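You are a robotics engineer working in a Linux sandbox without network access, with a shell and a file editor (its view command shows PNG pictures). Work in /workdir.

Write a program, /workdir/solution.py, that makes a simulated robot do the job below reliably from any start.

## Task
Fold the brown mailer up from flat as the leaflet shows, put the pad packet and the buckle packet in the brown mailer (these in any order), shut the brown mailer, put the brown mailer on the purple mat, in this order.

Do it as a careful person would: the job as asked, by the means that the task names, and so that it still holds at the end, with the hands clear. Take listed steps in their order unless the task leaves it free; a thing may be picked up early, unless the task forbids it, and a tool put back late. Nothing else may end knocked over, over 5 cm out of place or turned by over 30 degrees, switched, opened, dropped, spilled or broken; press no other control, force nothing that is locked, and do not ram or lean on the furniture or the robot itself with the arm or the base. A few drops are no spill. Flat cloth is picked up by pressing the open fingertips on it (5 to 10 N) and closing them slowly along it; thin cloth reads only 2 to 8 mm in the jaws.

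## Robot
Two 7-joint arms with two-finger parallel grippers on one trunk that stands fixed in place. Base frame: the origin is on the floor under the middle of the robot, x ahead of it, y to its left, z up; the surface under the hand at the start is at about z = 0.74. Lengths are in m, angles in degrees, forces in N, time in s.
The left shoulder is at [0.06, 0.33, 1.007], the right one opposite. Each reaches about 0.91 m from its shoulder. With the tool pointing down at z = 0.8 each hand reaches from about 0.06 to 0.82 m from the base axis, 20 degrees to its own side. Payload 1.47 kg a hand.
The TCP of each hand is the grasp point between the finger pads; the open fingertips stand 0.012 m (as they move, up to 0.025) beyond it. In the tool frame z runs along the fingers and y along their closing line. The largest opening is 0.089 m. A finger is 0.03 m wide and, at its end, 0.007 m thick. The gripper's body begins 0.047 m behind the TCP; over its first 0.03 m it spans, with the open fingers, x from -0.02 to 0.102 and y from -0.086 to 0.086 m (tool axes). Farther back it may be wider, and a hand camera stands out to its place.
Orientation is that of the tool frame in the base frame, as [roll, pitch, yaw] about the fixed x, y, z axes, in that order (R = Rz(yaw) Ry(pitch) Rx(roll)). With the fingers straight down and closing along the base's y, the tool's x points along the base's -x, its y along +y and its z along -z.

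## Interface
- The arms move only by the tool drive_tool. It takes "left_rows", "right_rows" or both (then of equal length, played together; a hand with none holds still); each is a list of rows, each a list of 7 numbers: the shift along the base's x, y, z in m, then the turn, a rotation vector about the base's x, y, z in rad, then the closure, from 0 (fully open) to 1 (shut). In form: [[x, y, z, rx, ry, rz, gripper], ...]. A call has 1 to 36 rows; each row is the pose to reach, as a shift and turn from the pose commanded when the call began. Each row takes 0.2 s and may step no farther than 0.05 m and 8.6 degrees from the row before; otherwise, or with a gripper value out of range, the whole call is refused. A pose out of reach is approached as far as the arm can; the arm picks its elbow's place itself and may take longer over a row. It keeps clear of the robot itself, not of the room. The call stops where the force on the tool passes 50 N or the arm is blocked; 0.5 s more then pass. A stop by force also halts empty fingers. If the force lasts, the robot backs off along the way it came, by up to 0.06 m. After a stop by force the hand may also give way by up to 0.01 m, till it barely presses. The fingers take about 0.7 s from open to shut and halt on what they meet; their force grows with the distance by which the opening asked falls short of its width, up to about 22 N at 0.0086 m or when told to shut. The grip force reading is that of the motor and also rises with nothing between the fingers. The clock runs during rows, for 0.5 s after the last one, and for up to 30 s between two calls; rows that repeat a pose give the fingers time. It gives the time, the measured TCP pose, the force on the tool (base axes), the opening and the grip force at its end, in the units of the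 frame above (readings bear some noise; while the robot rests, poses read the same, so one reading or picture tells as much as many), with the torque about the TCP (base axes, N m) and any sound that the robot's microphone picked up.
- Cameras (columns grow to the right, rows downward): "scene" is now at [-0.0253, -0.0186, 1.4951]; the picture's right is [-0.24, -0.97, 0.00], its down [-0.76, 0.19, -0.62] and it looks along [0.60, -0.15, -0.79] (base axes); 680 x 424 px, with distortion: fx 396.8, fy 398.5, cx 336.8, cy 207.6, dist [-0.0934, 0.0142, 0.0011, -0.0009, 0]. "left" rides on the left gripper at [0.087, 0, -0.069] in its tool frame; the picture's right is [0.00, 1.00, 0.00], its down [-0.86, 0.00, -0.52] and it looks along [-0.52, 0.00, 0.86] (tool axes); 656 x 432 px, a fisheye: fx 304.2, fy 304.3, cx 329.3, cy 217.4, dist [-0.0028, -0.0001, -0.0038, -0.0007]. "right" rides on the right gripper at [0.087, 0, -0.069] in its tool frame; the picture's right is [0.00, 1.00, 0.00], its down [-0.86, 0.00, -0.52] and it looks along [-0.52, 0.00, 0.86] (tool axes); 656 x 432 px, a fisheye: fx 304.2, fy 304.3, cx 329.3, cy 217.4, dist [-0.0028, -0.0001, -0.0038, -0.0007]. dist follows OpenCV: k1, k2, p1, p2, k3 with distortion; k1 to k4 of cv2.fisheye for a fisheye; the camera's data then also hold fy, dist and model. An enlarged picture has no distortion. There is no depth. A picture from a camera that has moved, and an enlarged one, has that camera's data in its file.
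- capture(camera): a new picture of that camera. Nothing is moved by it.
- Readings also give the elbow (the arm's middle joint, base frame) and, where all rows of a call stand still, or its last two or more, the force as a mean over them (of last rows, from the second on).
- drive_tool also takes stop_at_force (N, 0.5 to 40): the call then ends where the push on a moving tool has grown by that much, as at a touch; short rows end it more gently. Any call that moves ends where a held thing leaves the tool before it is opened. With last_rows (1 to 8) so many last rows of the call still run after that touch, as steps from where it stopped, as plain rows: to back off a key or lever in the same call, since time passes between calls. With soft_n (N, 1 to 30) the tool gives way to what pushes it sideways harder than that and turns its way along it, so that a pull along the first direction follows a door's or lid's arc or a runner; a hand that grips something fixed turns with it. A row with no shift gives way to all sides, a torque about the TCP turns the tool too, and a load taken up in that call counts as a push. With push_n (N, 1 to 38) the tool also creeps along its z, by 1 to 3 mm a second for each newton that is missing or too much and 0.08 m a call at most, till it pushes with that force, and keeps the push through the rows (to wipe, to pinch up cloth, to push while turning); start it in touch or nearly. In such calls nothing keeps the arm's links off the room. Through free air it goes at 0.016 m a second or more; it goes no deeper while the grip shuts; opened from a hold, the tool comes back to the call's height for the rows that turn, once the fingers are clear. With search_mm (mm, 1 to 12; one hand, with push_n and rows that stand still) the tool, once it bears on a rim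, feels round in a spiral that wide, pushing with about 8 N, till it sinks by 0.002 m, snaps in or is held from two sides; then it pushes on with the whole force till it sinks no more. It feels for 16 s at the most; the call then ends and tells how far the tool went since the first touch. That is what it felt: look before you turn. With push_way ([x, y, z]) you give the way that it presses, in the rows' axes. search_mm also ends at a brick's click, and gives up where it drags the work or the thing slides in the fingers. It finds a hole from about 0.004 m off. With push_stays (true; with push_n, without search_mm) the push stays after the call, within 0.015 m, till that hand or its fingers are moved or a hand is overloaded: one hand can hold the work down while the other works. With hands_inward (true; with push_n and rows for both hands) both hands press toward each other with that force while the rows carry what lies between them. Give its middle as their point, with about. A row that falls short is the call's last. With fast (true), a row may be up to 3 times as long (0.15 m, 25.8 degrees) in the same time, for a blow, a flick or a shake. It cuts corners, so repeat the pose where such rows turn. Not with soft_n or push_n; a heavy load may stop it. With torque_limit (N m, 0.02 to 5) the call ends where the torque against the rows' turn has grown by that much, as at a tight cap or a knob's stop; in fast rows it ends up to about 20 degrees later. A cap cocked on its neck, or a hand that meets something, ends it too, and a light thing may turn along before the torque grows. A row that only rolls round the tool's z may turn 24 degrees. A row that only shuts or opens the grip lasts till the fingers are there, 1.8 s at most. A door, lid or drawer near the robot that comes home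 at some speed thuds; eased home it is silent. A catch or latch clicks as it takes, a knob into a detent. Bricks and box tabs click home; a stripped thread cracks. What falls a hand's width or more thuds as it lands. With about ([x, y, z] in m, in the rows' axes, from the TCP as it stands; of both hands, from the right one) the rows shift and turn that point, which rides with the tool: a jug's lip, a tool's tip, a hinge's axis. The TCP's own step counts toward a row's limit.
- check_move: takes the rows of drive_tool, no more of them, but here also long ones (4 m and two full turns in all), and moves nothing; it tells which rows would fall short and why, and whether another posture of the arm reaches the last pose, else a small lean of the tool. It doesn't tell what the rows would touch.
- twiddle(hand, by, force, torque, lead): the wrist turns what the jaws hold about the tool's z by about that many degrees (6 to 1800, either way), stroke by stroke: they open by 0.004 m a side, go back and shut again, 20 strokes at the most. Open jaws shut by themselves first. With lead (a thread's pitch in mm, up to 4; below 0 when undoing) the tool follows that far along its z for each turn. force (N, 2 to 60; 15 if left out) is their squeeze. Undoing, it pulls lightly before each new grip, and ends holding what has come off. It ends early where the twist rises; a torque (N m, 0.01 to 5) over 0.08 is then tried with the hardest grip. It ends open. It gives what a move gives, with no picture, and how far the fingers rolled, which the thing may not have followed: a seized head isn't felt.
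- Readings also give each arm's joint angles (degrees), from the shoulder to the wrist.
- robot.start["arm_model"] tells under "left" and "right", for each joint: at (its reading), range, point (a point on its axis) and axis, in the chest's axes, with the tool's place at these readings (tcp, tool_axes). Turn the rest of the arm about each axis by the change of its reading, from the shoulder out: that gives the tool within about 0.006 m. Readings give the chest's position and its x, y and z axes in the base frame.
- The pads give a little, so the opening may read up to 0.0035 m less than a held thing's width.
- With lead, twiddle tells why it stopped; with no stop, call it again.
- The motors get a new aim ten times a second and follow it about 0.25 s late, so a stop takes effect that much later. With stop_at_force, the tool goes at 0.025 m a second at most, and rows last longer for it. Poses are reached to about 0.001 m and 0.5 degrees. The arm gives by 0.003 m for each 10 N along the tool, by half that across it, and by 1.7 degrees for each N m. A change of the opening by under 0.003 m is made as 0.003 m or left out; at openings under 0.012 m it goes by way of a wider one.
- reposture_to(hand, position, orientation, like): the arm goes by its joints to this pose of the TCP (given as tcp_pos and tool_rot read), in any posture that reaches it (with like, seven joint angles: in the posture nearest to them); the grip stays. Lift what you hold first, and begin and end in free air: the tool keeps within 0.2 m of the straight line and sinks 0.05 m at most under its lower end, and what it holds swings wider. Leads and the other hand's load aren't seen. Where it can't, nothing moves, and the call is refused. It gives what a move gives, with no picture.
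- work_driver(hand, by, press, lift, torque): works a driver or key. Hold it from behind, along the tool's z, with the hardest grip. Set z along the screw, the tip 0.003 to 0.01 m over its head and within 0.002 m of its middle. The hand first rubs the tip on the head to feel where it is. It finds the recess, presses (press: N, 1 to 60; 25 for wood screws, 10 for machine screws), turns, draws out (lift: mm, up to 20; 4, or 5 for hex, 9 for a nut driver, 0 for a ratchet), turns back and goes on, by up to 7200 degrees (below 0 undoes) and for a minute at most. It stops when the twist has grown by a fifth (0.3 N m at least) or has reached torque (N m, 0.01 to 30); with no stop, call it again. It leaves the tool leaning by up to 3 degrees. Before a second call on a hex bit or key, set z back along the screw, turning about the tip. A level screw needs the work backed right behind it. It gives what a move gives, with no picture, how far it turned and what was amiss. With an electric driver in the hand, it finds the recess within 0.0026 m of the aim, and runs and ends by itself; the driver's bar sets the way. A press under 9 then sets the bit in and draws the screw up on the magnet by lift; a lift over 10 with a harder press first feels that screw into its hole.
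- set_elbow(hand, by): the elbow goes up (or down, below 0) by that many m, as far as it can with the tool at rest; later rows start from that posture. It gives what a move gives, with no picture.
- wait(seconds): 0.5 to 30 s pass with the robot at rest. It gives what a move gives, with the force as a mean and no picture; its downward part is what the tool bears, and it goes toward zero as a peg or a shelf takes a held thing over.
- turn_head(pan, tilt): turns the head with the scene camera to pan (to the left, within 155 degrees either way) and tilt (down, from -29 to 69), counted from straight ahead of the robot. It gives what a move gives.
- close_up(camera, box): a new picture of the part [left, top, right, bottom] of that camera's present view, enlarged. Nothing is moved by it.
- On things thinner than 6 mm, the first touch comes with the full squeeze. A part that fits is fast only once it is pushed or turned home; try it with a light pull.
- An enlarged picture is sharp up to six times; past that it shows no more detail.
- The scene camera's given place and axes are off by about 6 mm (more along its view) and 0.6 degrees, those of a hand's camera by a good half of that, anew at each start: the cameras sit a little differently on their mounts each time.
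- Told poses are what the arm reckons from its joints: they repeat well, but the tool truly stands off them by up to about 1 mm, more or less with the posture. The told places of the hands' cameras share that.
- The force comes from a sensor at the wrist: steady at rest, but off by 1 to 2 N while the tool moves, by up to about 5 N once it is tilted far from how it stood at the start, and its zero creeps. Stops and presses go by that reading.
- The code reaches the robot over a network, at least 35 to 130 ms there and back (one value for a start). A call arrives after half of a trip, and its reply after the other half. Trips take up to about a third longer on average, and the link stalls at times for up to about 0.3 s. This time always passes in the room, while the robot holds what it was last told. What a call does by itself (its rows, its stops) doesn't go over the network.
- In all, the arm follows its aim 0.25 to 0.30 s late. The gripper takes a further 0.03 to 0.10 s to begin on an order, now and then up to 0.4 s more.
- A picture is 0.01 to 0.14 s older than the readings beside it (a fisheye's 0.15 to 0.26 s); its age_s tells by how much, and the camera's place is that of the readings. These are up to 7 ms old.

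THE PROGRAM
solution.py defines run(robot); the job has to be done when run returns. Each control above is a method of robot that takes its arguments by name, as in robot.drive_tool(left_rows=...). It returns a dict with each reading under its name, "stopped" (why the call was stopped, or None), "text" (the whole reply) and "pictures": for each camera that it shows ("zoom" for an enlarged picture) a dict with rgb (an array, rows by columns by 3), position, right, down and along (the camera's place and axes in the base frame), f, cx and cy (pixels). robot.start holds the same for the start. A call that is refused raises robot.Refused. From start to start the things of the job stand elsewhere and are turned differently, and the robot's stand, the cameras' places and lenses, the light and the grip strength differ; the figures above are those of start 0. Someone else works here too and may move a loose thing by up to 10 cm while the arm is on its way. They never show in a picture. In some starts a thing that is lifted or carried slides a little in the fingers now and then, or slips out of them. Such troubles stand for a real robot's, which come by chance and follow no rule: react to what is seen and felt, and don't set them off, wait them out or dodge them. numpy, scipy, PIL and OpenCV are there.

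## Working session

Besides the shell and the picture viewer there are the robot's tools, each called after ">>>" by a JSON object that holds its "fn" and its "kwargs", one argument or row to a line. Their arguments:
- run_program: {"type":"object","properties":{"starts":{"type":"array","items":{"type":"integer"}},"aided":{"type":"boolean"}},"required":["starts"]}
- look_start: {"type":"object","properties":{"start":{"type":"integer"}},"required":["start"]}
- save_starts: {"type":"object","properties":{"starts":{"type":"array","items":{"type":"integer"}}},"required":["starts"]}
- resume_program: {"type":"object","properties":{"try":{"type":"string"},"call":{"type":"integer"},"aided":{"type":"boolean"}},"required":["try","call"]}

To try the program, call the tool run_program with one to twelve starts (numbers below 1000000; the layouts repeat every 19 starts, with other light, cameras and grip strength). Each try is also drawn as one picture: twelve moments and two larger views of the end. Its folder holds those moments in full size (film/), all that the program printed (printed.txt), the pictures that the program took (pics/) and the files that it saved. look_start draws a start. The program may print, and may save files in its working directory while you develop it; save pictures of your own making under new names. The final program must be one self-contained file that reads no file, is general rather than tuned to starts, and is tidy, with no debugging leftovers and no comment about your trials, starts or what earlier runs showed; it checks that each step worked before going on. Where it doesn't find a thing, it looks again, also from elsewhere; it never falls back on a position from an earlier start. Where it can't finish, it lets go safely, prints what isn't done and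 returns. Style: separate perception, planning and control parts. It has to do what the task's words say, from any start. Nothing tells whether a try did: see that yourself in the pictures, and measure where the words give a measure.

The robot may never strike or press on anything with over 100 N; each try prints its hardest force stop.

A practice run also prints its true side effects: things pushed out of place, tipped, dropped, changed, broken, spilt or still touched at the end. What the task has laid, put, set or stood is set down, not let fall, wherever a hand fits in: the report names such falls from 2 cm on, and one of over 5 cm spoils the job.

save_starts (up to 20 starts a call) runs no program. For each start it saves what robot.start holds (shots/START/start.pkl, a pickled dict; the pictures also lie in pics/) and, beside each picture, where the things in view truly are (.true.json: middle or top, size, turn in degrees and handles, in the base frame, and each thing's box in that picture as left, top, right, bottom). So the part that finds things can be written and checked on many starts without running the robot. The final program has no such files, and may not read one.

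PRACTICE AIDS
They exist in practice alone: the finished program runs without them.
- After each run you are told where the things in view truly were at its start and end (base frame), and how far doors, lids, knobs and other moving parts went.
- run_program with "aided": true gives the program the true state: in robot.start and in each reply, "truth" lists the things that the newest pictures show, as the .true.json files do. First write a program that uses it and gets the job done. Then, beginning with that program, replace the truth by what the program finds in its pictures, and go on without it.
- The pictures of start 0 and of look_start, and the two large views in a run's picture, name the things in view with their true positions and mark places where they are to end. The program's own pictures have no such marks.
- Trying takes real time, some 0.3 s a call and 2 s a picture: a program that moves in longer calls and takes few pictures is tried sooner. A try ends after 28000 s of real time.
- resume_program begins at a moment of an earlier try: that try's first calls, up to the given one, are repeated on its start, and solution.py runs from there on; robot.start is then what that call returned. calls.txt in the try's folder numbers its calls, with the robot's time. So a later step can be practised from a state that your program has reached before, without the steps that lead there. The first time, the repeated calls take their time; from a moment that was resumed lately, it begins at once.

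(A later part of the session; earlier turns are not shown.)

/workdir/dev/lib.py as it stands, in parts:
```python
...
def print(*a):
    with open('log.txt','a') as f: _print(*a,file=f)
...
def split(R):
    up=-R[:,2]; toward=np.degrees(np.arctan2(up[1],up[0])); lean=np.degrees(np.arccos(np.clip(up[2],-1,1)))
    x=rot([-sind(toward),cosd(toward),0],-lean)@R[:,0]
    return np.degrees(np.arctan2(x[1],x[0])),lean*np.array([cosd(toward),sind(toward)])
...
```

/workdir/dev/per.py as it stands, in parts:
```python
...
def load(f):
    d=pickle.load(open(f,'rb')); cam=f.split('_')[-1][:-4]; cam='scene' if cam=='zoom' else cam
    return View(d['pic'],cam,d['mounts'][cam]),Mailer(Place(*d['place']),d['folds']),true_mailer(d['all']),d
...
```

```bash
cd /workdir; cat src/d_*.py; grep -n "^def \|^class \|^[A-Z_]* =" src/c_*.py
```

```text
# ================================================================================================
# Control
# ================================================================================================

class Hitch(Exception):
    """A step went wrong in a way that a new try may mend."""


class GiveUp(Exception):
    """The job cannot be finished."""


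def fingertip_length(gap):
    """From the TCP to the fingertips, which reach farther as the jaws shut."""
    return np.sqrt(55.0 ** 2 - (gap / 2 - 9) ** 2) - 29.9


def tcp_of(pose):
    """A bench pose as the robot takes it: the TCP's position and axes in the base frame."""
    return to_base(pose.tip - fingertip_length(pose.gap) * pose.axes[:, 2]), BENCH_AXES @ pose.axes


class Arms:
    """Moves both hands through poses given in `frame`."""

    def __init__(self, robot):
        self.robot, self.reading, self.frame = robot, robot.start, BENCH
        self.aims = {side: self._measured(side, self.gap(side)) for side in HAND}
        self.zero = {side: np.zeros(3) for side in HAND}

    def _measured(self, side, gap):
        angles = self.reading[f"{HAND[side]}_tool_rot"]
        axes = BENCH_AXES.T @ Rotation.from_euler("xyz", angles, degrees=True).as_matrix()
        tcp = to_bench(self.reading[f"{HAND[side]}_tcp_pos"])
        return Pose(tcp + fingertip_length(gap) * axes[:, 2], axes, gap)

    def gap(self, side):
        return 1000 * self.reading[f"{HAND[side]}_finger_gap"]

    def on_wall(self, side):
        """Whether the jaws hold three layers of card."""
        return 7.5 < self.gap(side) < 12

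    def aimed(self, side):
        return self.aims[side].into(self.frame)

    def relaxed(self, side):
        """The pose at which the hand would stand as it does but press on nothing."""
        return self._measured(side, self.aims[side].gap).into(self.frame)

    def force(self, side):
        push = np.array(self.reading[f"{HAND[side]}_ft_force"]) - self.zero[side]
        return push @ BENCH_AXES @ self.frame.axes

    def tare(self, side):
        self.zero[side] = np.array(self.reading[f"{HAND[side]}_ft_force"])

    def heard(self, sound):
        return re.search(f"heard.*{sound}", self.reading["text"]) is not None

    def wait(self, seconds):
        self.reading = self.robot.wait(seconds=seconds)

    def follow(self, side, path, **manner):
        return self.move({side: path}, **manner)

    def probe(self, paths):
        """Move where the fingers should meet nothing, and stop if they do."""
        if self.move(paths, step=5, stop_at_force=8):
            raise Hitch("a finger came down on something")

    def move(self, paths, step=35, swing=8, holding=False, **options):
        """Play paths, by side, together. Tells whether a touch (stop_at_force) ended them."""
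        rows = self._rows(paths, step, swing)
        while rows:
            count = 1
            while count < min(len(rows), 36) and all(
                    self.aims[side].angle_to(pose) < 170 for side, pose in rows[count].items()):
                count += 1
            self.reading = self.robot.drive_tool(**options, **{
                f"{HAND[side]}_rows": [self._row(side, row[side]) for row in rows[:count]]
                for side in rows[0]})
            why = self.reading["stopped"]
            if not why and "out of reach" not in self.reading["text"]:
                self.aims.update(rows[count - 1])
                rows = rows[count:]
                continue
            at_row = re.search(r"row (\d+)", why or "")
            done = min(int(at_row.group(1)), count) if at_row else count
            resting = {side: self.aims[side] for side in HAND if side not in rows[0]}
            self._resume_from(rows[:done], resting)
            if not why:
                missed = [self.aims[side].tip - rows[done - 1][side].tip for side in paths]
                if np.linalg.norm(missed, axis=1).max() > 12:
                    raise Hitch("a pose is out of reach")
                rows = rows[done:]
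            elif "left the tool" in why:
                if holding:
                    raise Hitch("the load slipped from the fingers")
                rows = [{**resting, **row} for row in rows[done - 1:]]
            elif "stop_at_force" in options:
                return True
            else:
                raise Hitch(why)
        return False

    def _rows(self, paths, step, swing):
        """The paths as bench poses, with as many in between as the steps' limits call for."""
        rows, last = [], {side: self.aims[side] for side in paths}
        for index in range(max(map(len, paths.values()))):
            goal = {side: path[min(index, len(path) - 1)].out_of(self.frame)
                    for side, path in paths.items()}
            count = int(np.ceil(max(
                max(np.linalg.norm(pose.tip - last[side].tip) / step, 1,
                    pose.angle_to(last[side]) / swing, abs(pose.gap - last[side].gap) / 25)
                for side, pose in goal.items()) - 1e-6))
            rows += [{side: last[side].toward(goal[side], (k + 1) / count) for side in paths}
                     for k in range(count)]
            last = goal
        return rows

    def _row(self, side, pose):
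        (start, start_axes), (end, end_axes) = tcp_of(self.aims[side]), tcp_of(pose)
        closure = np.clip(1 - pose.gap / FULL_GAP, 0, 1)
        return np.r_[end - start, turn_between(start_axes, end_axes), closure].tolist()

    def _resume_from(self, rows, resting):
        """After a call that fell short, take over the poses that the robot now holds."""
        if "now the measured one" in self.reading["text"]:
            self.aims.update({side: self._measured(side, resting[side].gap) for side in resting})
        for side, pose in rows[-1].items():
            measured = self._measured(side, pose.gap)
            if "row's line" in self.reading["text"]:
                line = [self.aims[side]] + [row[side] for row in rows]
                measured = min((a.toward(b, s) for a, b in zip(line, line[1:])
                                for s in np.linspace(0, 1, 21)),
                               key=lambda p: np.linalg.norm(p.tip - measured.tip))
            self.aims[side] = measured

    def repose(self, side, pose, posture=None, frame=None):
        """Go through free air by the joints, into a known posture. The jaws stay as they are."""
        goal = pose.out_of(frame or self.frame).but(gap=self.aims[side].gap)
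        for higher in (0, 8, 20):
            pose = goal.moved(z=higher)
            position, axes = tcp_of(pose)
            with suppress(self.robot.Refused):
                self.reading = self.robot.reposture_to(
                    hand=HAND[side], position=position.tolist(),
                    orientation=Rotation.from_matrix(axes).as_euler("xyz", degrees=True).tolist(),
                    like=[float(angle) for angle in posture or elbow_out(side, pose)])
                break
        else:
            raise Hitch("the arm finds no way to its next pose")
        self.aims[side] = self._measured(side, pose.gap) if self.reading["stopped"] else pose
        if self.reading["stopped"]:
            raise Hitch(self.reading["stopped"])

    def stand_aside(self, *sides):
        """Wait beside the mailer, or out of the head's view if it is not before the robot."""
        if self.frame.near(USUAL_PLACE, 130, 45):
            self._wait_at(sides, ASIDE, self.frame._replace(yaw=0))
        else:
            self.clear_view(*sides)

    def clear_view(self, *sides):
        self._wait_at(sides, OUT_OF_VIEW, BENCH)

    def _wait_at(self, sides, pose, frame):
        """A change of posture swings the hand about, so the hand first rises along a line."""
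        for side in sides:
            here, there = self.aims[side], pose.on(side).out_of(frame)
            if np.linalg.norm(there.tip - here.tip) > 10:
                if here.tip[2] < 230:
                    with suppress(Hitch):
                        self.follow(side, [here.but(*there.tip).into(self.frame)], step=45)
                self.repose(side, there, WIDE_POSTURE, BENCH)

    def retreat(self, side):
        """Open a hand where it is, draw it back and stand it aside."""
        if self.aimed(side).tip[2] < 150:
            eased = self.relaxed(side).but(gap=np.clip(self.gap(side) + 12, 25, FULL_GAP))
            with suppress(Hitch):
                self.follow(side, [eased] * 3 + [eased.backed(90)])
        self.stand_aside(side)

    def press(self, side, pose, force):
        """Come down on a point from above and bear on it, without pushing it sideways."""
        touching = pose.moved(z=finger_reach(pose.axes, -Z, pose.gap))
        self.tare(side)
        self.follow(side, [touching.moved(z=z) for z in (25, 6, 1, -3)])
        for _ in range(3):
            felt = self.force(side)
            deeper = np.clip((force - felt[2]) / 2.2, -3, 5)
            if abs(deeper) < 1 and np.linalg.norm(felt[:2]) < 2:
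                break
            yielding = felt[:2] / 2 * (1 + deeper / max(felt[2] / 2.2, 2))
            self.follow(side, [self.aimed(side).moved(*yielding, -deeper)] * 2)

    def lift(self, side, height):
        eased = self.aimed(side).but(*self.relaxed(side).tip)
        self.follow(side, [eased, eased.moved(z=4), eased.but(z=max(height, eased.tip[2] + 4))])

    def crack(self, side, peel):
        """Break the crease of a flap that lies flat, which leaves its edge off the table."""
        self.follow(side, [peel.hover(50), peel.hover(8)])
        self.tare(side)
        inset = peel.bites[0][1] - 1.6
        self.follow(side, peel.meet(inset), step=3)
        level = self.relaxed(side).tip[2]
        for count, (angle, push) in enumerate(peel.bites + peel.bites[-1:] * 3):
            riding = self.relaxed(side).tip[2] > level + 1.2
            if count >= len(peel.bites) and not riding:
                break
            inset += np.clip((push - self.force(side) @ peel.flap.flat) / 1.6, -2, 4) * (not riding)
            self.follow(side, peel.bite(inset, angle))
        inset += min(0, peel.push / 1.6 - self.force(side) @ peel.flap.flat / 1.8)
        for quarter in range(4):
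            self.follow(side, peel.lift(inset, quarter))
            push = self.force(side) @ peel.flap.along(peel.crack * (quarter + 1) / 4)
            if push < 1:
                self.lift(side, 100)
                raise Hitch("the pad lost the flap's edge")
            inset += peel.give / 4 + np.clip((peel.push - push) / 2, -1.5, 2.5)
        self.follow(side, peel.lower(inset), step=10)

    def raise_flap(self, side, peel, angle):
        """Get a pad well under the edge of a cracked flap and carry the flap up."""
        inset = 3
        self.follow(side, peel.engage(inset))
        while self.force(side) @ peel.flap.flat < 1.5 and inset < 9:
            inset += 2
            self.follow(side, peel.engage(inset)[-2:])
        inset += np.clip((peel.push - self.force(side) @ peel.flap.flat) / 2, -1.5, 1.5)
        self.follow(side, peel.raise_to(angle, inset))

    def crease(self, side, bend, leave, seconds):
        """Overbend a panel and hold it there, so that the card takes a set."""
        self.follow(side, bend)
        self.wait(seconds)
        self.follow(side, leave)


5:FULL_GAP = 88.9
6:SHOULDER = {side: np.array([330.0 * side, 60, 267]) for side in HAND}
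7:MIRROR = np.diag([-1.0, 1, 1])
10:class Pose(namedtuple("Pose", "tip axes gap")):
48:def on_side(side, path):
52:def aim(camera, toward=0, lean=0):
57:def bearing(side, point):
61:def reach_to(side, points):
65:def elbow_out(side, pose):
71:TUCK_POSTURE = (-112, -18, 110, 121, 80, 83, 53)
72:WING_POSTURE = (-120, -35, 115, 125, 90, 95, -138)
73:LEANING_POSTURE = (-35, 25, 62, 143, -55, 30, -100)
74:WIDE_POSTURE = (-84, 68, 98, 144, -66, 50, -102)  # keeps a holding wrist from lining up straight
75:ASIDE = Pose((255, -20, 260), aim(-120))
76:OUT_OF_VIEW = Pose((430, 350, 250), aim(-150))
77:CALIBRATION_POSES = (Pose((140, 0, 120), aim(-115)), Pose((140, 125, 120), aim(65)))
80:def finger_reach(axes, way, gap=0):
86:def pad_at(point, axes, gap, facing):
92:def pads_at(first, second, camera):
101:class Flap(namedtuple("Flap", "hinge flat folding")):
116:class Peel:
183:SMALL_TURN = 15
186:def work_place(mat, free_depth, table_front):
197:def tray_place(free_depth):
202:def turning_point(goal, free_depth, table_front):
208:def notch_pose(side, place, diagonal, play):
221:def over_mat(pose, mat):
227:def drag_stroke(start, pivot, goal, mat):
262:def drag_route(start, pivot, goal):
270:def clearance(points, route):
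277:FRONT_HOLD = Pose((12, 24, 3), aim(-23, 157, 52), 30)
278:BACK_HOLD = Pose((30, -13, 3), aim(-95, 195, 30))  # in line with the push on the wing
279:FLAP_HOLD = Pose((-170, 0, 3), aim(0, 180, 40), 70)
280:FRONT_PINCH = Pose((25, -51.5, 32), aim(180))
281:FLOOR_HOLD = Pose((-45, -3, 3), aim(-70, 200, 28))
282:FRONT_PEEL = Peel((29, -51.5), -Y, 57, camera=0,
284:BACK_PEEL = Peel((101, 51.5), Y, 143, camera=-19.5,
286:SIDE_PEEL = {side: Peel((88.2 * side, -27), side * X, 119.3, camera=-90, bites=[(14, 5)],
288:ROLL_SHAPES = {"flat": (0, 0, 0), "cracked": (10, 7, 1), "sagging": (45, 8, 3),
292:def wall_shapes(name):
303:def roll_folds(side, shape):
308:def wall(way, x):
313:def front_crease():
323:def back_release():
329:def back_crease(start, end=178):
349:def ear_crease(side, way):
369:def roll_over(side):
378:def roll_gather(side):
387:def roll_home(side):
398:def back_nudge(side, angle):
406:def front_nudge(side, angle):
413:WALL_PINCH = Pose((84.9, -20, 24), aim(-90))
414:WALL_GRIP = Pose((84.9, -18, 26), aim(-90, -90, 22))
415:CREST_PRESS = Pose((81, -20, 60), aim(-90))
420:SWING_X = -290  # so far from the tray the hand's camera can swing round
421:LANE_Y = -25  # so far forward the hand passes clear of the upright lid
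422:PACKET_BERTH = {"pad": (-26, 4, 7), "buckle": (39, 4, -13)}  # x, y, tilt from the side wall
425:class Grasp(namedtuple("Grasp", "camera lean width")):
460:def choose_grasp(name, place, obstacles, enough=0):
470:def footprint(name, place):
477:def place_clear_of(packet, tray):
483:def free_spots(packet, others, route, table_corners):
496:def parking_spot(name, grasp, spots, obstacles):
505:def into_tray(name, start, grasp):
523:LID = Flap(np.array([-40, 51.5, 58.3]), Z, -Y)
524:LID_LENGTH = 99.8
525:SHUTTING_Y = 452  # so near the robot the left hand can lean over the upright lid
526:CREST_HOLD = pad_at((86.5, 0, 60), aim(-90, 0, 35), 20, X)
527:SIDE_LOOK = Pose((160, 30, 35), aim(-90, 0, 35))
530:def tuck_crease(start):
544:def wing_crease(side):
559:def lid_shutting():
583:def clamp(squeeze, lean, lift=0):
592:def carrying_lean(place):
596:def spot_on_mat(mat):
```

```bash
cd /workdir; paste <(sed -n 24,75p runs/089_start207/calls.txt) <(sed -n 24,75p runs/089_start188/calls.txt) | expand -t 34; sed -n 180,275p src/c_*.py
```

```text
24 39.6 s capture                 24 39.0 s capture
25 39.9 s close_up                25 39.3 s close_up
26 45.2 s reposture_to            26 44.6 s reposture_to
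27 46.6 s drive_tool              27 46.0 s drive_tool
28 46.6 s capture                 28 46.1 s capture
29 47.5 s drive_tool              29 47.1 s drive_tool
30 49.1 s drive_tool              30 48.7 s drive_tool
31 51.1 s drive_tool              31 50.7 s drive_tool
32 53.0 s drive_tool              32 52.9 s drive_tool
33 54.5 s drive_tool              33 54.5 s drive_tool
34 56.5 s drive_tool              34 56.5 s drive_tool
35 60.7 s reposture_to            35 60.7 s reposture_to
36 63.3 s reposture_to            36 62.6 s reposture_to
37 64.5 s drive_tool              37 63.8 s drive_tool
38 64.6 s capture                 38 63.9 s capture
39 72.4 s drive_tool              39 71.7 s drive_tool
40 77.8 s drive_tool              40 79.5 s drive_tool
41 80.2 s drive_tool              41 81.8 s drive_tool
42 83.1 s drive_tool              42 84.0 s drive_tool
43 86.7 s reposture_to            43 88.0 s reposture_to
44 88.5 s drive_tool              44 90.4 s drive_tool
45 90.6 s drive_tool              45 91.3 s reposture_to
46 91.5 s reposture_to            46 91.4 s capture
47 91.5 s capture                 47 93.0 s capture
48 93.4 s capture                 48 96.4 s reposture_to
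49 96.9 s reposture_to            49 98.5 s reposture_to
50 98.9 s reposture_to            50 99.7 s drive_tool
51 101.0 s drive_tool             51 99.7 s capture
52 101.1 s capture                52 99.8 s capture
53 101.1 s capture                53 102.6 s drive_tool
54 104.0 s drive_tool             54 103.8 s drive_tool
55 105.2 s drive_tool             55 103.8 s capture
56 105.2 s capture                56 103.9 s capture
57 105.3 s capture                57 105.7 s drive_tool
58 107.0 s drive_tool             58 109.0 s reposture_to
59 110.7 s reposture_to           59 110.8 s drive_tool
60 112.5 s drive_tool             60 114.0 s reposture_to
61 116.0 s reposture_to           61 114.0 s close_up
62 116.0 s close_up               62 116.4 s reposture_to
63 118.3 s reposture_to           63 116.4 s close_up
64 118.4 s close_up               64 117.9 s drive_tool
65 120.0 s drive_tool             65 119.5 s drive_tool
66 121.5 s drive_tool             66 120.5 s drive_tool
67 122.5 s drive_tool             67 121.5 s drive_tool
68 123.4 s drive_tool             68 123.5 s drive_tool
69 124.4 s drive_tool             69 123.6 s close_up
70 126.4 s drive_tool             70 129.0 s reposture_to
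71 126.4 s close_up               71 130.8 s drive_tool
72 131.8 s reposture_to           72 133.8 s drive_tool
73 133.4 s drive_tool             73 140.4 s drive_tool
74 136.9 s drive_tool             74 147.0 s drive_tool
75 143.4 s drive_tool             75 148.4 s drive_tool
# --- Moving the blank ---------------------------------------------------------------------------

NOTCH, NOTCH_ANGLE = np.array([132, 53, 0]), 24
SMALL_TURN = 15


def work_place(mat, free_depth, table_front):
    """Where the blank is folded: squarely before the robot, clear of mat and leaflet.

    On a far table its front wall overhangs well, so that no pad catches on the table's edge.
    """
    y = min(USUAL_PLACE.y, free_depth - 282)
    if table_front > 320:
        y = np.clip(y, table_front + 66, table_front + 88)
    return Place(min(0, mat.x - MAT_SIZE[0] / 2 - 235), y, 0)


def tray_place(free_depth):
    """With its lid up the tray needs less room, and can stand where the arms are not cramped."""
    return Place(0, min(USUAL_PLACE.y, free_depth - 205), 0)


def turning_point(goal, free_depth, table_front):
    """Where the blank has room to turn about its centre."""
    y = min(max(goal.y + BLANK_CENTRE[1], table_front + 170), free_depth - BLANK_RADIUS - 20)
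    return np.array([goal.x - 10, y, 0])


def notch_pose(side, place, diagonal, play):
    """Shut fingers that bear lightly on the table, in the notch between an ear and a side flap."""
    x_way = side * np.sign(cosd(place.yaw + diagonal * NOTCH_ANGLE))
    signs = np.array([x_way, x_way * diagonal, 0])
    corner = place.outward(signs * NOTCH)
    lean = np.interp(reach_to(side, corner), (630, 760), (0, 28))
    axes = aim(-90 - 70 * side, bearing(side, corner) + 180, lean)
    tip = corner + (finger_reach(axes, -Z) - 0.9) * Z
    for way in (place.axes * signs).T[:2]:
        tip += way * (finger_reach(axes, -way) + play)
    return Pose(tip, axes)


def over_mat(pose, mat):
    """A pose on the table, raised where the fingers would drag on the mat."""
    beyond = np.max(np.abs(mat.inward(pose.tip)[:2]) - np.divide(MAT_SIZE, 2))
    return pose.moved(z=np.interp(beyond, (22, 36), (MAT_HEIGHT + 0.5, 0)))


def drag_stroke(start, pivot, goal, mat):
    """Paths for two fingers that cage the blank by opposite notches and slide it to the goal.

    A large turn is made about the pivot, and only as far as the arms get without crossing.
    """
    wanted = wrap(goal.yaw - start.yaw)

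    def rate(diagonal):
        first = wrap(start.yaw + diagonal * NOTCH_ANGLE, 180)
        last = np.clip(first + wanted, -72, 72)
        return abs(first) > 72, abs(first + wanted - last), max(abs(first), abs(last))

    diagonal = min((1, -1), key=rate)
    left_over = rate(diagonal)[1]
    centre = start.outward(BLANK_CENTRE)
    yaw = start.yaw + wanted - np.sign(wanted) * left_over
    stops = [(*centre, start.yaw)]
    if abs(wanted) > SMALL_TURN:
        stops += [(*pivot, start.yaw), (*pivot, yaw)]
    if not left_over:
        stops += [(*goal.outward(BLANK_CENTRE), yaw)]
    places = [start]
    for a, b in zip(stops, stops[1:]):
        count = 2 + int(np.abs(np.subtract(b, a) / (19, 19, 1, 4)).max())
        places += [Place(*(stop[:3] - turn(Z, stop[3]) @ BLANK_CENTRE)[:2], stop[3])
                   for stop in np.linspace(a, b, count)]
    paths = {}
    for side in HAND:
        come, leave = ([notch_pose(side, place, diagonal, 22).moved(z=z) for z in (30, 0)]
                       for place in (start, places[-1]))
        slide = [notch_pose(side, place, diagonal, 2) for place in places]
        paths[side] = [over_mat(pose, mat) for pose in come + slide + leave[::-1]]
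    return paths


def drag_route(start, pivot, goal):
    """The points that the blank's centre passes."""
    stops = [start.outward(BLANK_CENTRE), goal.outward(BLANK_CENTRE)]
    if abs(wrap(goal.yaw - start.yaw)) > SMALL_TURN:
        stops.insert(1, pivot)
    return np.concatenate([np.linspace(a, b, 12) for a, b in zip(stops, stops[1:])])


def clearance(points, route):
    """How far points are from all that the blank may sweep along a route."""
    return np.linalg.norm(points[..., None, :2] - route[:, :2], axis=-1).min(-1) - BLANK_RADIUS


# --- Folding the tray ---------------------------------------------------------------------------
```

```bash
cd /workdir; cat > dev/seq.py <<'E'
import sys,glob,re,itertools
K={'reposture_to':'R','drive_tool':'d','capture':'c','close_up':'z','wait':'W','turn_head':'H'}
for d in sorted(sum([glob.glob('runs/%s_*'%a) for a in sys.argv[1:]],[])):
    L=[l.split() for l in open(d+'/calls.txt')]
    s=''.join(K[l[3]] for l in L)
    print(d[-3:],' '.join('%3d'%len(p) for p in s.split('W')), '| left pics',len(glob.glob(d+'/pics/*left.png')))
E
python3 dev/seq.py 088 089
```

```text
172  94  42  27   2  21  10   2  20  36  21  71   7  17  16  29 | left pics 10
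173  87  42  19   2  21  11   2  21  36  23  71   7  17  17  29 | left pics 9
174  86  43  26   2  21  10   2  20  35  22  52   7  17  16  29 | left pics 8
175  95  42  27   2  20  10   2  20  35  21 105   7  17  16  29 | left pics 12
176 110  42  19   2  20  10   2  20  34  21  54   7  17  16  29 | left pics 10
177  86  42  27   2  20  10   2  20  35  14  11  53   7  17  16  29 | left pics 8
178  75  42  19   2  21  10   2  21  36  21  70   7  17  16  29 | left pics 8
179  99  43  27   2  21  10   2  21  34  21  54   7  17  16  29 | left pics 9
180  76  42  26   2  21  10   2  20  35  20  53   7  17  16  29 | left pics 7
181  75  43  27   2  20  10   2  20  34  21  71   7  17  16  29 | left pics 8
182  87  43  27   2  20  10   2  20  35  23  53   7  17  16  29 | left pics 8
183  77  41  19   2  21  11   2  22  34  22  73   7  17  16  29 | left pics 9
184 101  43  19   2  21  10   2  20  35  21  52   7  17  16  29 | left pics 9
185  88  44  27   2  21  10   2  20  35  22  70   7  17  16  29 | left pics 9
186 121  41  26   2  20  10   2  21  34  19  52   7  17  16  29 | left pics 10
187  87  42  26   2  20  11   2  21  33  19  53   7  17  16  29 | left pics 8
188  85  41  27   2  20  10   2  21  34  22  54   7  17  16  29 | left pics 8
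189 116  42  19  27   2  20  10   2  21  36  22  80   7  17  16  21  29 | left pics 11
190 117  42  19   2  20  10   2  21  34  21  53   7  17  16  29 | left pics 9
203 112  42  27   2  21  10   2  21  34  20  52   7  17  16  29 | left pics 9
204  88  43  26   2  20  10   2  21  35  20  70   7  17  16  29 | left pics 9
207  87  42  27   2  21  10   2  21  36  22  54   7  17  16  29 | left pics 8
208 115  70  27   2  21  10   2  20  35  19  65   7  17  16  29 | left pics 10
209 117  42  19   2  21  10   2  20  34  20  53   7  17  16  29 | left pics 9
```

```bash
cd /workdir; cat > dev/seq2.py <<'E'
import sys,glob
K={'reposture_to':'R','drive_tool':'d','capture':'c','close_up':'z','wait':'W','turn_head':'H'}
for d in sorted(sum([glob.glob('runs/%s_*'%a) for a in sys.argv[1:]],[])):
    L=[l.split() for l in open(d+'/calls.txt')]
    s=''.join(K[l[3]] for l in L).split('W')
    k=max(range(6,len(s)),key=lambda i:len(s[i]))
    print(d[-3:],s[k])
for d in ('089_start208','089_start189','089_start190'):
    L=[l.split() for l in open('runs/'+d+'/calls.txt')]
    s=''.join(K[l[3]] for l in L).split('W'); print(d[-3:],s[1:4],s[-4:])
E
python3 dev/seq2.py 088 089
cp solution.py final_089.py
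cat > solution.py <<'E'
def run(robot):
    print(robot.start["text"])
    for c in ("scene", "left", "right"):
        robot.capture(camera=c)
E
```

```text
172 dddRzRzcczzRdcddddddddRRzcczzRdcdddzdddddRzzcczRdcdddzdddddRzRzddddzRdd
173 dddRzRzcczRdcddddddddRRzcczRdcdddzddddddRzzcczRdcdddzddddddRzRzddddzRdd
174 dddRzRzcczRdcdddzdddddRzzcczRdcdddzdddddRzRzddddzRdd
175 dddRzRzcczRdcddddddddRRzcczRdcdddzdddRRRzcczzRdcddddddddRRzcczRdcdddzddddddRzzcczRdcdddzdddddRzRzddddzRdd
176 dddRzRzcczzRdcdddzdddddRzzcczRdcdddzddddddRzRzddddzRdd
177 dddRzRzcczRdcdddzdddddRzzcczRdcdddzddddddRzRzddddzRdd
178 dddRzRzcczRdcdddzdddddRzzcczRdcddddddddRRzcczRdcdddzddddddRzRzddddzRdd
179 dddRzRzcczzRdcdddzdddddRzzcczRdcdddzddddddRzRzddddzRdd
180 dddRzRzcczRdcdddzdddddRzzcczRdcdddzddddddRzRzddddzRdd
181 dddRzRzcczzRdcddddddddRRzcczRdcdddzddddddRzzcczRdcdddzdddddRzRzddddzRdd
182 dddRzRzcczzRdcdddzdddddRzzcczRdcdddzdddddRzRzddddzRdd
183 dddRzRzcczRdcdddzdddddRzzcczRdcddRRzcczRdcddRzcczRdcdddzdddddRzRzddddzRdd
184 dddRzRzcczRdcdddzdddddRzzcczRdcdddzdddddRzRzddddzRdd
185 dddRzRzcczRdcdddzdddddRzzcczRdcddddddddRRzcczRdcdddzddddddRzRzddddzRdd
186 dddRzRzcczRdcdddzdddddRzzcczRdcdddzdddddRzRzddddzRdd
187 dddRzRzcczzRdcdddzdddddRzzcczRdcdddzdddddRzRzddddzRdd
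188 dddRzRzcczRdcdddzddddddRzzcczRdcdddzddddddRzRzddddzRdd
189 dddRzRzcczRdcdddzdddRRzcczRdcddRRzcczzRdcdddzdddddRzzcczRdcdddzdddddRzRzddddzRdd
190 dddRzRzcczRdcdddzddddddRzzcczRdcdddzdddddRzRzddddzRdd
203 dddRzRzcczRdcdddzdddddRzzcczRdcdddzdddddRzRzddddzRdd
204 dddRzRzcczRdcdddzdddddRzzcczRdcddddddddRRzcczRdcdddzddddddRzRzddddzRdd
207 dddRzRzcczRdcdddzddddddRzzcczRdcdddzddddddRzRzddddzRdd
208 dddRzRzcczRdcdddzddddddRzzcczRdcddRRzcczRdcdddzddddddRzRzddddzRdd
209 dddRzRzcczRdcdddzddddddRzzcczRdcdddzdddddRzRzddddzRdd
208 ['ddRddddRzzRzdddddzRdddddddddddddRdddRzRzdddddzRdddddddddddddddzddddddd', 'ddRddddRzzddddddRzRzdddddzd', 'dd'] ['ddRzzRd', 'ddRzdddRRzddddzRd', 'ddRzdddRRzdRdddd', 'ddRdddRzdcdRRczRRzddddddRdRzc']
189 ['ddRddddRzzRzdddddzRdddddddddddddddzddddddd', 'ddRddddRzzRzddddRdd', 'ddRddddRzzddddddRzRzdddddzd'] ['ddRzdddRRzddddzRd', 'ddRzdddRRzdRdddd', 'dddRdddRzdcdRRzdRdddd', 'ddRdddRzdcdRRczRRzddddddRdRzc']
190 ['ddRddddRzzRzdddddzRdddddddddddddddzddddddd', 'ddRddddRzzRzdddddzd', 'dd'] ['ddRzzRd', 'ddRzdddRRzddddzRd', 'ddRzdddRRzdRdddd', 'ddRdddRzdcdRRczRRzddddddRdRzc']
```

>>> {"fn": "resume_program", "kwargs": {
  "try": "089_start207",
  "call": 40
}}

```text
start 207: the program ran to its end; ended at 78 s after 3 calls; force stops 1, the hardest at 50 N; side effects: spares box left front ear is still touched; spares box right back ear is still touched; spares box left inner is still touched; picture: runs/090_start207/film.png
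truly, at the start (base frame, m): brown mailer middle [0.422, 0.023, 0.741], turned -113.0 degrees; pad packet middle [0.326, 0.305, 0.748], turned 27.0 degrees; brown mailer inside top [0.426, 0.021, 0.743], turned -113.0 degrees; buckle packet middle [0.641, 0.149, 0.748], turned -164.0 degrees; purple mat top [0.47, -0.4, 0.742], turned -90.0 degrees; brown mailer right back ear middle [0.453, -0.106, 0.741], turned to 0.0 degrees (shut 90.0, open 0.0); brown mailer right wall top middle [0.364, -0.114, 0.741], turned to -0.0 degrees (shut 90.0, open 0.0); brown mailer right outer wall middle [0.376, -0.085, 0.741], turned to -0.0 degrees (shut 90.0, open 0.0); brown mailer right lid wing middle [0.53, -0.129, 0.741], turned to 0.0 degrees (shut 90.0, open 0.0); brown mailer left inner wall middle [0.492, 0.189, 0.741], turned to -0.0 degrees (shut 90.0, open 0.0); brown mailer right inner wall middle [0.352, -0.143, 0.741], turned to -0.0 degrees (shut 90.0, open 0.0); brown mailer left wall top middle [0.48, 0.16, 0.741], turned to -0.0 degrees (shut 90.0, open 0.0); brown mailer left front ear middle [0.391, 0.152, 0.741], turned to -0.0 degrees (shut 90.0, open 0.0); brown mailer back wall middle [0.496, -0.008, 0.741], turned to -0.0 degrees (shut 90.0, open 0.0); brown mailer left outer wall middle [0.467, 0.131, 0.741], turned to -0.0 degrees (shut 90.0, open 0.0); brown mailer lid middle [0.568, -0.039, 0.741], turned to -0.0 degrees (shut 90.0, open 0.0)
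truly, at the end (base frame, m): brown mailer middle [0.418, 0.003, 0.742], turned -92.0 degrees; pad packet middle [0.326, 0.305, 0.748], turned 27.0 degrees; brown mailer inside top [0.422, 0.002, 0.743], turned -92.0 degrees; buckle packet middle [0.625, 0.258, 0.748], turned -164.0 degrees; purple mat top [0.47, -0.4, 0.742], turned -90.0 degrees; brown mailer right back ear middle [0.494, -0.107, 0.742], turned to 0.1 degrees (shut 90.0, open 0.0); brown mailer left front ear middle [0.343, 0.112, 0.742], turned to -0.0 degrees (shut 90.0, open 0.0); brown mailer left wall top middle [0.422, 0.151, 0.742], turned to -0.0 degrees (shut 90.0, open 0.0); brown mailer left outer wall middle [0.422, 0.119, 0.742], turned to 0.0 degrees (shut 90.0, open 0.0); brown mailer left inner wall middle [0.423, 0.182, 0.742], turned to 0.0 degrees (shut 90.0, open 0.0); brown mailer right wall top middle [0.414, -0.146, 0.742], turned to -0.0 degrees (shut 90.0, open 0.0); brown mailer right inner wall middle [0.413, -0.177, 0.742], turned to -0.0 degrees (shut 90.0, open 0.0); brown mailer right outer wall middle [0.415, -0.114, 0.742], turned to 0.0 degrees (shut 90.0, open 0.0); brown mailer right lid wing middle [0.574, -0.1, 0.742], turned to 0.0 degrees (shut 90.0, open 0.0); brown mailer left back ear middle [0.5, 0.108, 0.742], turned to 0.0 degrees (shut 90.0, open 0.0); brown mailer back wall middle [0.498, 0.0, 0.742], turned to -0.0 degrees (shut 90.0, open 0.0)
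truly, parts that move: brown mailer right back ear turns from 90 (shut) to 0 (open) degrees: 0 at the start, 0 to 0.2 on the way, 0.1 at the end; brown mailer right wall top turns from 90 (shut) to 0 (open) degrees: -0 at the start, -0 to -0 on the way, -0 at the end; brown mailer right outer wall turns from 90 (shut) to 0 (open) degrees: -0 at the start, -0 to -0 on the way, 0 at the end; brown mailer right lid wing turns from 90 (shut) to 0 (open) degrees: 0 at the start, 0 to 0 on the way, 0 at the end; brown mailer left inner wall turns from 90 (shut) to 0 (open) degrees: -0 at the start, -0 to -0 on the way, 0 at the end; brown mailer right inner wall turns from 90 (shut) to 0 (open) degrees: -0 at the start, -0 to -0 on the way, -0 at the end; brown mailer left wall top turns from 90 (shut) to 0 (open) degrees: -0 at the start, -0 to -0 on the way, -0 at the end; brown mailer left front ear turns from 90 (shut) to 0 (open) degrees: -0 at the start, -0 to -0 on the way, -0 at the end
time: 77.8
left_tcp_pos: [0.3629, 0.152, 0.7643]
left_tool_rot: [179.7, 0.0, -110.1]
left_ft_force: [0.0, 0.0, 0.1]
left_torque: [0.0, 0.02, 0.02]
left_finger_gap: 0.0
left_grip_force: 22.6
left_joint angles: [-26.4, 6.5, 54.4, 153.0, -12.9, 24.0, -70.4]
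left_elbow: [0.1361, 0.32, 1.295]
right_tcp_pos: [0.4965, -0.1489, 0.7642]
right_tool_rot: [-180.0, -0.1, 109.9]
right_ft_force: [0.3, -0.8, 0.9]
right_torque: [-0.01, -0.02, 0.0]
right_finger_gap: 0.0
right_grip_force: 21.2
right_joint angles: [-31.5, 35.1, 54.4, 125.2, -44.3, 41.8, -56.6]
right_elbow: [0.247, -0.395, 1.2291]
left joints allow a turn about the tool's z of: [140.0, -250.0]
right joints allow a turn about the tool's z of: [300.0, -130.0]
chest position: [-0.0002, 0.0, 1.007]
chest axes: [[1.0, 0.0, 0.0], [0.0, 1.0, 0.0], [0.0, 0.0, 1.0]]
head pan, tilt: [0.1, 52.0]
stops so far: 1, the hardest at 50 N
stopped in row 25 (left hand): the force on the tool passed its limit at 50 N (the readings are from after the stop); the commanded pose is now the measured one
```

```bash
cd /workdir; ./mk final; cmp solution.py final_089.py && echo restored; d=$(ls -d runs/090*); cat $d/printed.txt; ls $d/pics | tail -5
```

```text
restored
time: 77.8
left_tcp_pos: [0.3629, 0.152, 0.7643]
left_tool_rot: [179.7, 0.0, -110.1]
left_ft_force: [0.0, 0.0, 0.1]
left_torque: [0.0, 0.02, 0.02]
left_finger_gap: 0.0
left_grip_force: 22.6
left_joint angles: [-26.4, 6.5, 54.4, 153.0, -12.9, 24.0, -70.4]
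left_elbow: [0.1361, 0.32, 1.295]
right_tcp_pos: [0.4965, -0.1489, 0.7642]
right_tool_rot: [-180.0, -0.1, 109.9]
right_ft_force: [0.3, -0.8, 0.9]
right_torque: [-0.01, -0.02, 0.0]
right_finger_gap: 0.0
right_grip_force: 21.2
right_joint angles: [-31.5, 35.1, 54.4, 125.2, -44.3, 41.8, -56.6]
right_elbow: [0.247, -0.395, 1.2291]
left joints allow a turn about the tool's z of: [140.0, -250.0]
right joints allow a turn about the tool's z of: [300.0, -130.0]
chest position: [-0.0002, 0.0, 1.007]
chest axes: [[1.0, 0.0, 0.0], [0.0, 1.0, 0.0], [0.0, 0.0, 1.0]]
head pan, tilt: [0.1, 52.0]
stops so far: 1, the hardest at 50 N
stopped in row 25 (left hand): the force on the tool passed its limit at 50 N (the readings are from after the stop); the commanded pose is now the measured one
053_scene.png
054_left.json
054_left.png
055_right.json
055_right.png
```

```bash
cd /workdir; python3 - <<'E'
import pickle,glob,cv2,numpy as np
s=pickle.load(open(sorted(glob.glob('shots/*/start.pkl'))[0],'rb'))
m=s['arm_model']['left']; print({k:(v if k!='joints' else [j['range'] for j in v]) for k,v in m.items()} if isinstance(m,dict) else m)
K={'reposture_to':'R','drive_tool':'d','capture':'c','close_up':'z','wait':'W','turn_head':'H'}
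for d,pat in (('088_start175','RdcdddzdddRR'),('089_start189','RdcdddzdddRR')):
    L=[l.split() for l in open('runs/'+d+'/calls.txt')]
    q=''.join(K[l[3]] for l in L); i=q.index(pat)
    print(d); [print('  ',*L[k]) for k in range(i,i+16)]
    P=sorted(glob.glob('runs/'+d+'/pics/*.png')); print(len(P),len(L),[p.split('/')[-1] for p in P if 'left' in p])
E
ls runs/089_start189/pics/*.png | sed -n '255,300p' | xargs -n1 basename | tr '\n' ' '
```

```text
{'at': [41.12, -7.23, -11.64, 114.06, -1.51, 73.12, -149.99], 'range': [[-175.0, 175.0], [-116.0, 118.0], [-175.0, 175.0], [-3.0, 181.0], [-175.0, 175.0], [-95.0, 178.0], [-175.0, 175.0]], 'point': [[0.06, 0.33, 0.0], [0.06, 0.33, 0.0], [0.0322, 0.3543, 0.2907], [0.0776, 0.3287, 0.2971], [0.3819, 0.1553, 0.2713], [0.3819, 0.1553, 0.2713], [0.4475, 0.1174, 0.1741]], 'axis': [[0.0, 0.0, -1.0], [0.6576, 0.7534, 0.0], [0.0948, -0.0828, -0.992], [0.4933, 0.8695, -0.0254], [-0.8282, 0.4784, 0.2919], [0.5001, 0.866, -0.0001], [0.0015, -0.0007, 1.0]], 'slides': [False, False, False, False, False, False, False], 'tcp': [0.4473, 0.1175, 0.0243], 'tool_axes': [[-1.0, -0.0001, 0.0015], [-0.0001, 1.0, 0.0007], [-0.0015, 0.0007, -1.0]]}
088_start175
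   312 643.9 s reposture_to
   313 645.2 s drive_tool
   314 645.2 s capture
   315 646.2 s drive_tool
   316 647.9 s drive_tool
   317 649.9 s drive_tool
   318 650.0 s close_up
   319 656.0 s drive_tool
   320 658.0 s drive_tool
   321 659.4 s drive_tool
   322 660.9 s reposture_to
   323 662.4 s reposture_to
   324 663.9 s reposture_to
   325 664.0 s close_up
   326 664.4 s capture
   327 664.7 s capture
104 462 ['000_left.png', '012_left.png', '017_left.png', '035_left.png', '044_left.png', '078_left.png', '082_left.png', '341_left.png', '358_left.png', '376_left.png', '393_left.png', '412_left.png']
089_start189
   339 718.8 s reposture_to
   340 720.2 s drive_tool
   341 720.2 s capture
   342 721.2 s drive_tool
   343 722.8 s drive_tool
   344 724.8 s drive_tool
   345 724.8 s close_up
   346 729.1 s drive_tool
   347 730.9 s drive_tool
   348 732.3 s drive_tool
   349 734.7 s reposture_to
   350 736.2 s reposture_to
   351 736.2 s close_up
   352 736.6 s capture
   353 737.0 s capture
   354 737.4 s close_up
107 503 ['000_left.png', '013_left.png', '018_left.png', '036_left.png', '052_left.png', '103_left.png', '108_left.png', '386_left.png', '402_left.png', '414_left.png', '432_left.png']basename: missing operand
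Try 'basename --help' for more information.
```

```bash
cd /workdir; python3 - <<'E'
import glob,cv2,numpy as np,os
rows=[]
for d,lo,hi in (('089_start189',386,415),('088_start175',358,394),('089_start208',0,0)):
    P=sorted(glob.glob('runs/'+d+'/pics/*.png'))
    n=lambda p:int(os.path.basename(p)[:3])
    if not hi:
        Ls=[n(p) for p in P if 'left' in p]; lo,hi=Ls[-2]-4,Ls[-1]+1
    S=[p for p in P if lo<=n(p)<hi]
    S=[p for i,p in enumerate(S) if not('scene' in p and i and 'scene' in S[i-1])][:8]
    ims=[]
    for p in S:
        im=cv2.resize(cv2.imread(p),(400,255)); cv2.putText(im,d[-3:]+' '+os.path.basename(p)[:-4],(3,18),0,0.6,(0,0,255),2); ims.append(im)
    ims+=[ims[0]*0]*(8-len(ims)); rows+=[np.hstack(ims[:4]),np.hstack(ims[4:])]
cv2.imwrite('pics/slips089.png',np.vstack(rows))
E
```

```text
(no output)
```

View /workdir/pics/slips089.png

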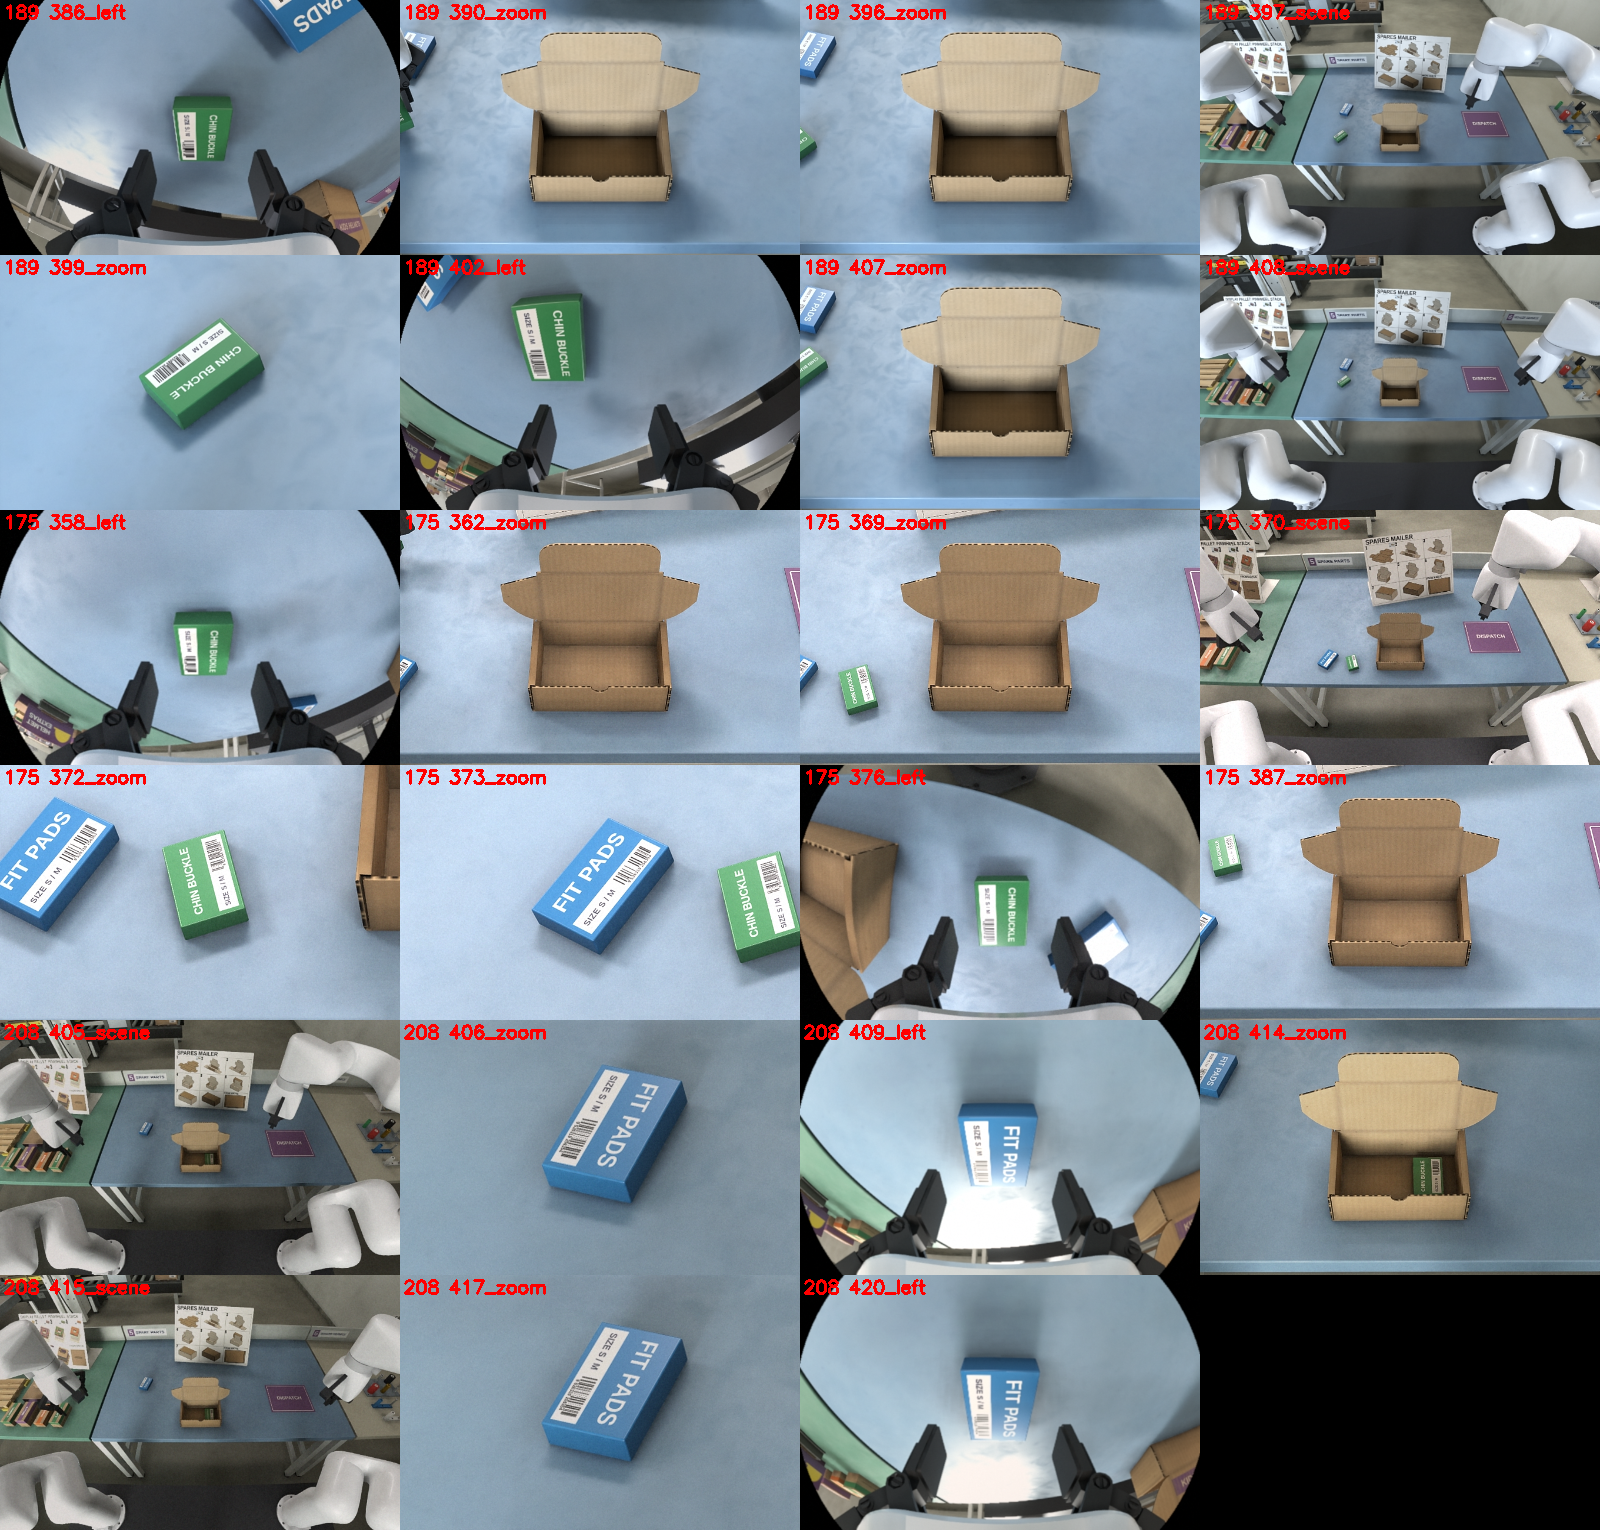

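```bash
cd /workdir; python3 - <<'E'
import glob,re
K={'reposture_to':'R','drive_tool':'d','capture':'c','close_up':'z','wait':'W','turn_head':'H'}
for d in sorted(glob.glob('runs/08[89]_*')):
    s=''.join(K[l.split()[3]] for l in open(d+'/calls.txt')).split('W')
    print(d[-3:],s[0][22:])
E
echo; cmp solution.py runs/089_start209/solution.py && cmp solution.py runs/088_start172/solution.py && echo "solution.py is the tested file"
grep -n "^import\|^from" solution.py; echo ---; grep -n -i -E "open\(|pickle|imread|imwrite|np\.load|truth|print\(|debug|todo|trial|start [0-9]|earlier run" solution.py; python3 -m pyflakes solution.py 2>&1 | head
```

```text
172 cczRdcddRczRdcddddddRRdcddddRdRccRRdccddccdRdRzRzddddddzRdddddddddddRzRd
173 cczRdcddddddRRdcdddddRdRccRRdccddccdRdRzRzddddddzRdddddddddddRzRd
174 cczRdcddddddRRdcddddRdRccRRdccddccdRdRzRzddddddzRdddddddddddRzRd
175 cczRdcddRczRdcddddddRRdcddddddRdRccRRdccddccdRdRzRzdddddzRdddddddddddRzRd
176 cczRdcddddddRRdcdddddRdRcczzRdcddddRczzRdcddddddcRRdccddccdRdRzRzddddddzRdddddddddddRzRd
177 cczRdcddddddRRdcddddRdRccRRdccddccdRdRzRzddddddzRdddddddddddRzRd
178 cRRdcdddddRdRccRRdccddccdRdRzRzdddddzRdddddddddddRzRd
179 cczRdcdddddddRczRdcddddddRRdcdddddRdRccRRdccddccdRdRzRzdddddzRdddddddddddRzRd
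180 cRRdcddddddRdRccRRdccddccdRdRzRzdddddzRdddddddddddRzRd
181 cRRdcddddRdRccRRdccddccdRdRzRzddddddzRdddddddddddRzRd
182 cczRdcddddddRRdcdddddRdRccRRdccddccdRdRzRzddddddzRdddddddddddRzRd
183 cRRdcddddddRdRccRRdccddccdRdRzRzddddddzRdddddddddddRzRd
184 cczRdcdddddddRczRdcddddddRRdcddddddRdRccRRdccddccdRdRzRzddddddzRdddddddddddRzRd
185 cczRdcddddddRRdcddddddRdRccRRdccddccdRdRzRzddddddzRdddddddddddRzRd
186 ccczRdcdddddddRczRdcddRczRdcddddddRRdcddddddRdRcRRdcdddRdRccRRdccddccdRdRzRzddddddzRdddddddddddRzRd
187 cczzRdcddddddRRdcdddddRdRccRRdccddccdRdRzRzdddddzRdddddddddddRzRd
188 cczRdcddddddRRdcddddRdRccRRdccddccdRdRzRzdddddzRdddddddddddRzRd
189 ccczRdcdddddddRczRdcddddddRRdcddddddRdRcRRdcddddddRdRccRRdccddccdRdRzRzddddddzRdddddddddddRzRd
190 cczzRdcdddddddRczRdcddddddRRdcdddddddRdRcRRdcddddddRdRccRRdccddccdRdRzRzddddddzRdddddddddddRzRd
203 cczRdcdddddddRczRdcddddddRRdcddddddRdRcRRdcdddRdRccRRdccddccdRdRzRzddddddzRdddddddddddRzRd
204 cczRdcddddddRRdcddddddRdRccRRdccddccdRdRzRzddddddzRdddddddddddRzRd
207 cczRdcddddddRRdcddddRddRccRRdccddccdRdRzRzddddddzRdddddddddddRzRd
208 cczRdcdddddddRczRdcddddddRRdcddddddRdRcRRdcddddddRdRccRRdccddccdRdRzRzddddddzRdddddddddddRzRd
209 cczzRdcdddddddRczRdcddddddRRdcdddddddRdRcRRdcddddddRdRccRRdccddccdRdRzRzddddddzRdddddddddddRzRd

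solution.py is the tested file
8:import re
9:from collections import namedtuple
10:from contextlib import suppress
12:import cv2
13:import numpy as np
14:from scipy import ndimage
15:from scipy.optimize import least_squares
16:from scipy.spatial.distance import cdist
17:from scipy.spatial.transform import Rotation
---
398:            trial = Mailer(guess.place._replace(yaw=yaw), guess.folds)
400:                trial, lambda p: (self.view.onto_table(p) - guess.place.origin)[..., :2]
1184:def footprint(name, place):
1951:                low.append(footprint(other, neighbour))
2149:        print(f"Stopped: {trouble}. Not done: {', '.join(what for what, _ in job.steps)}.")
2153:            print(f"The hands could not be taken clear: {trouble}.")
python3.13: No module named pyflakes
```

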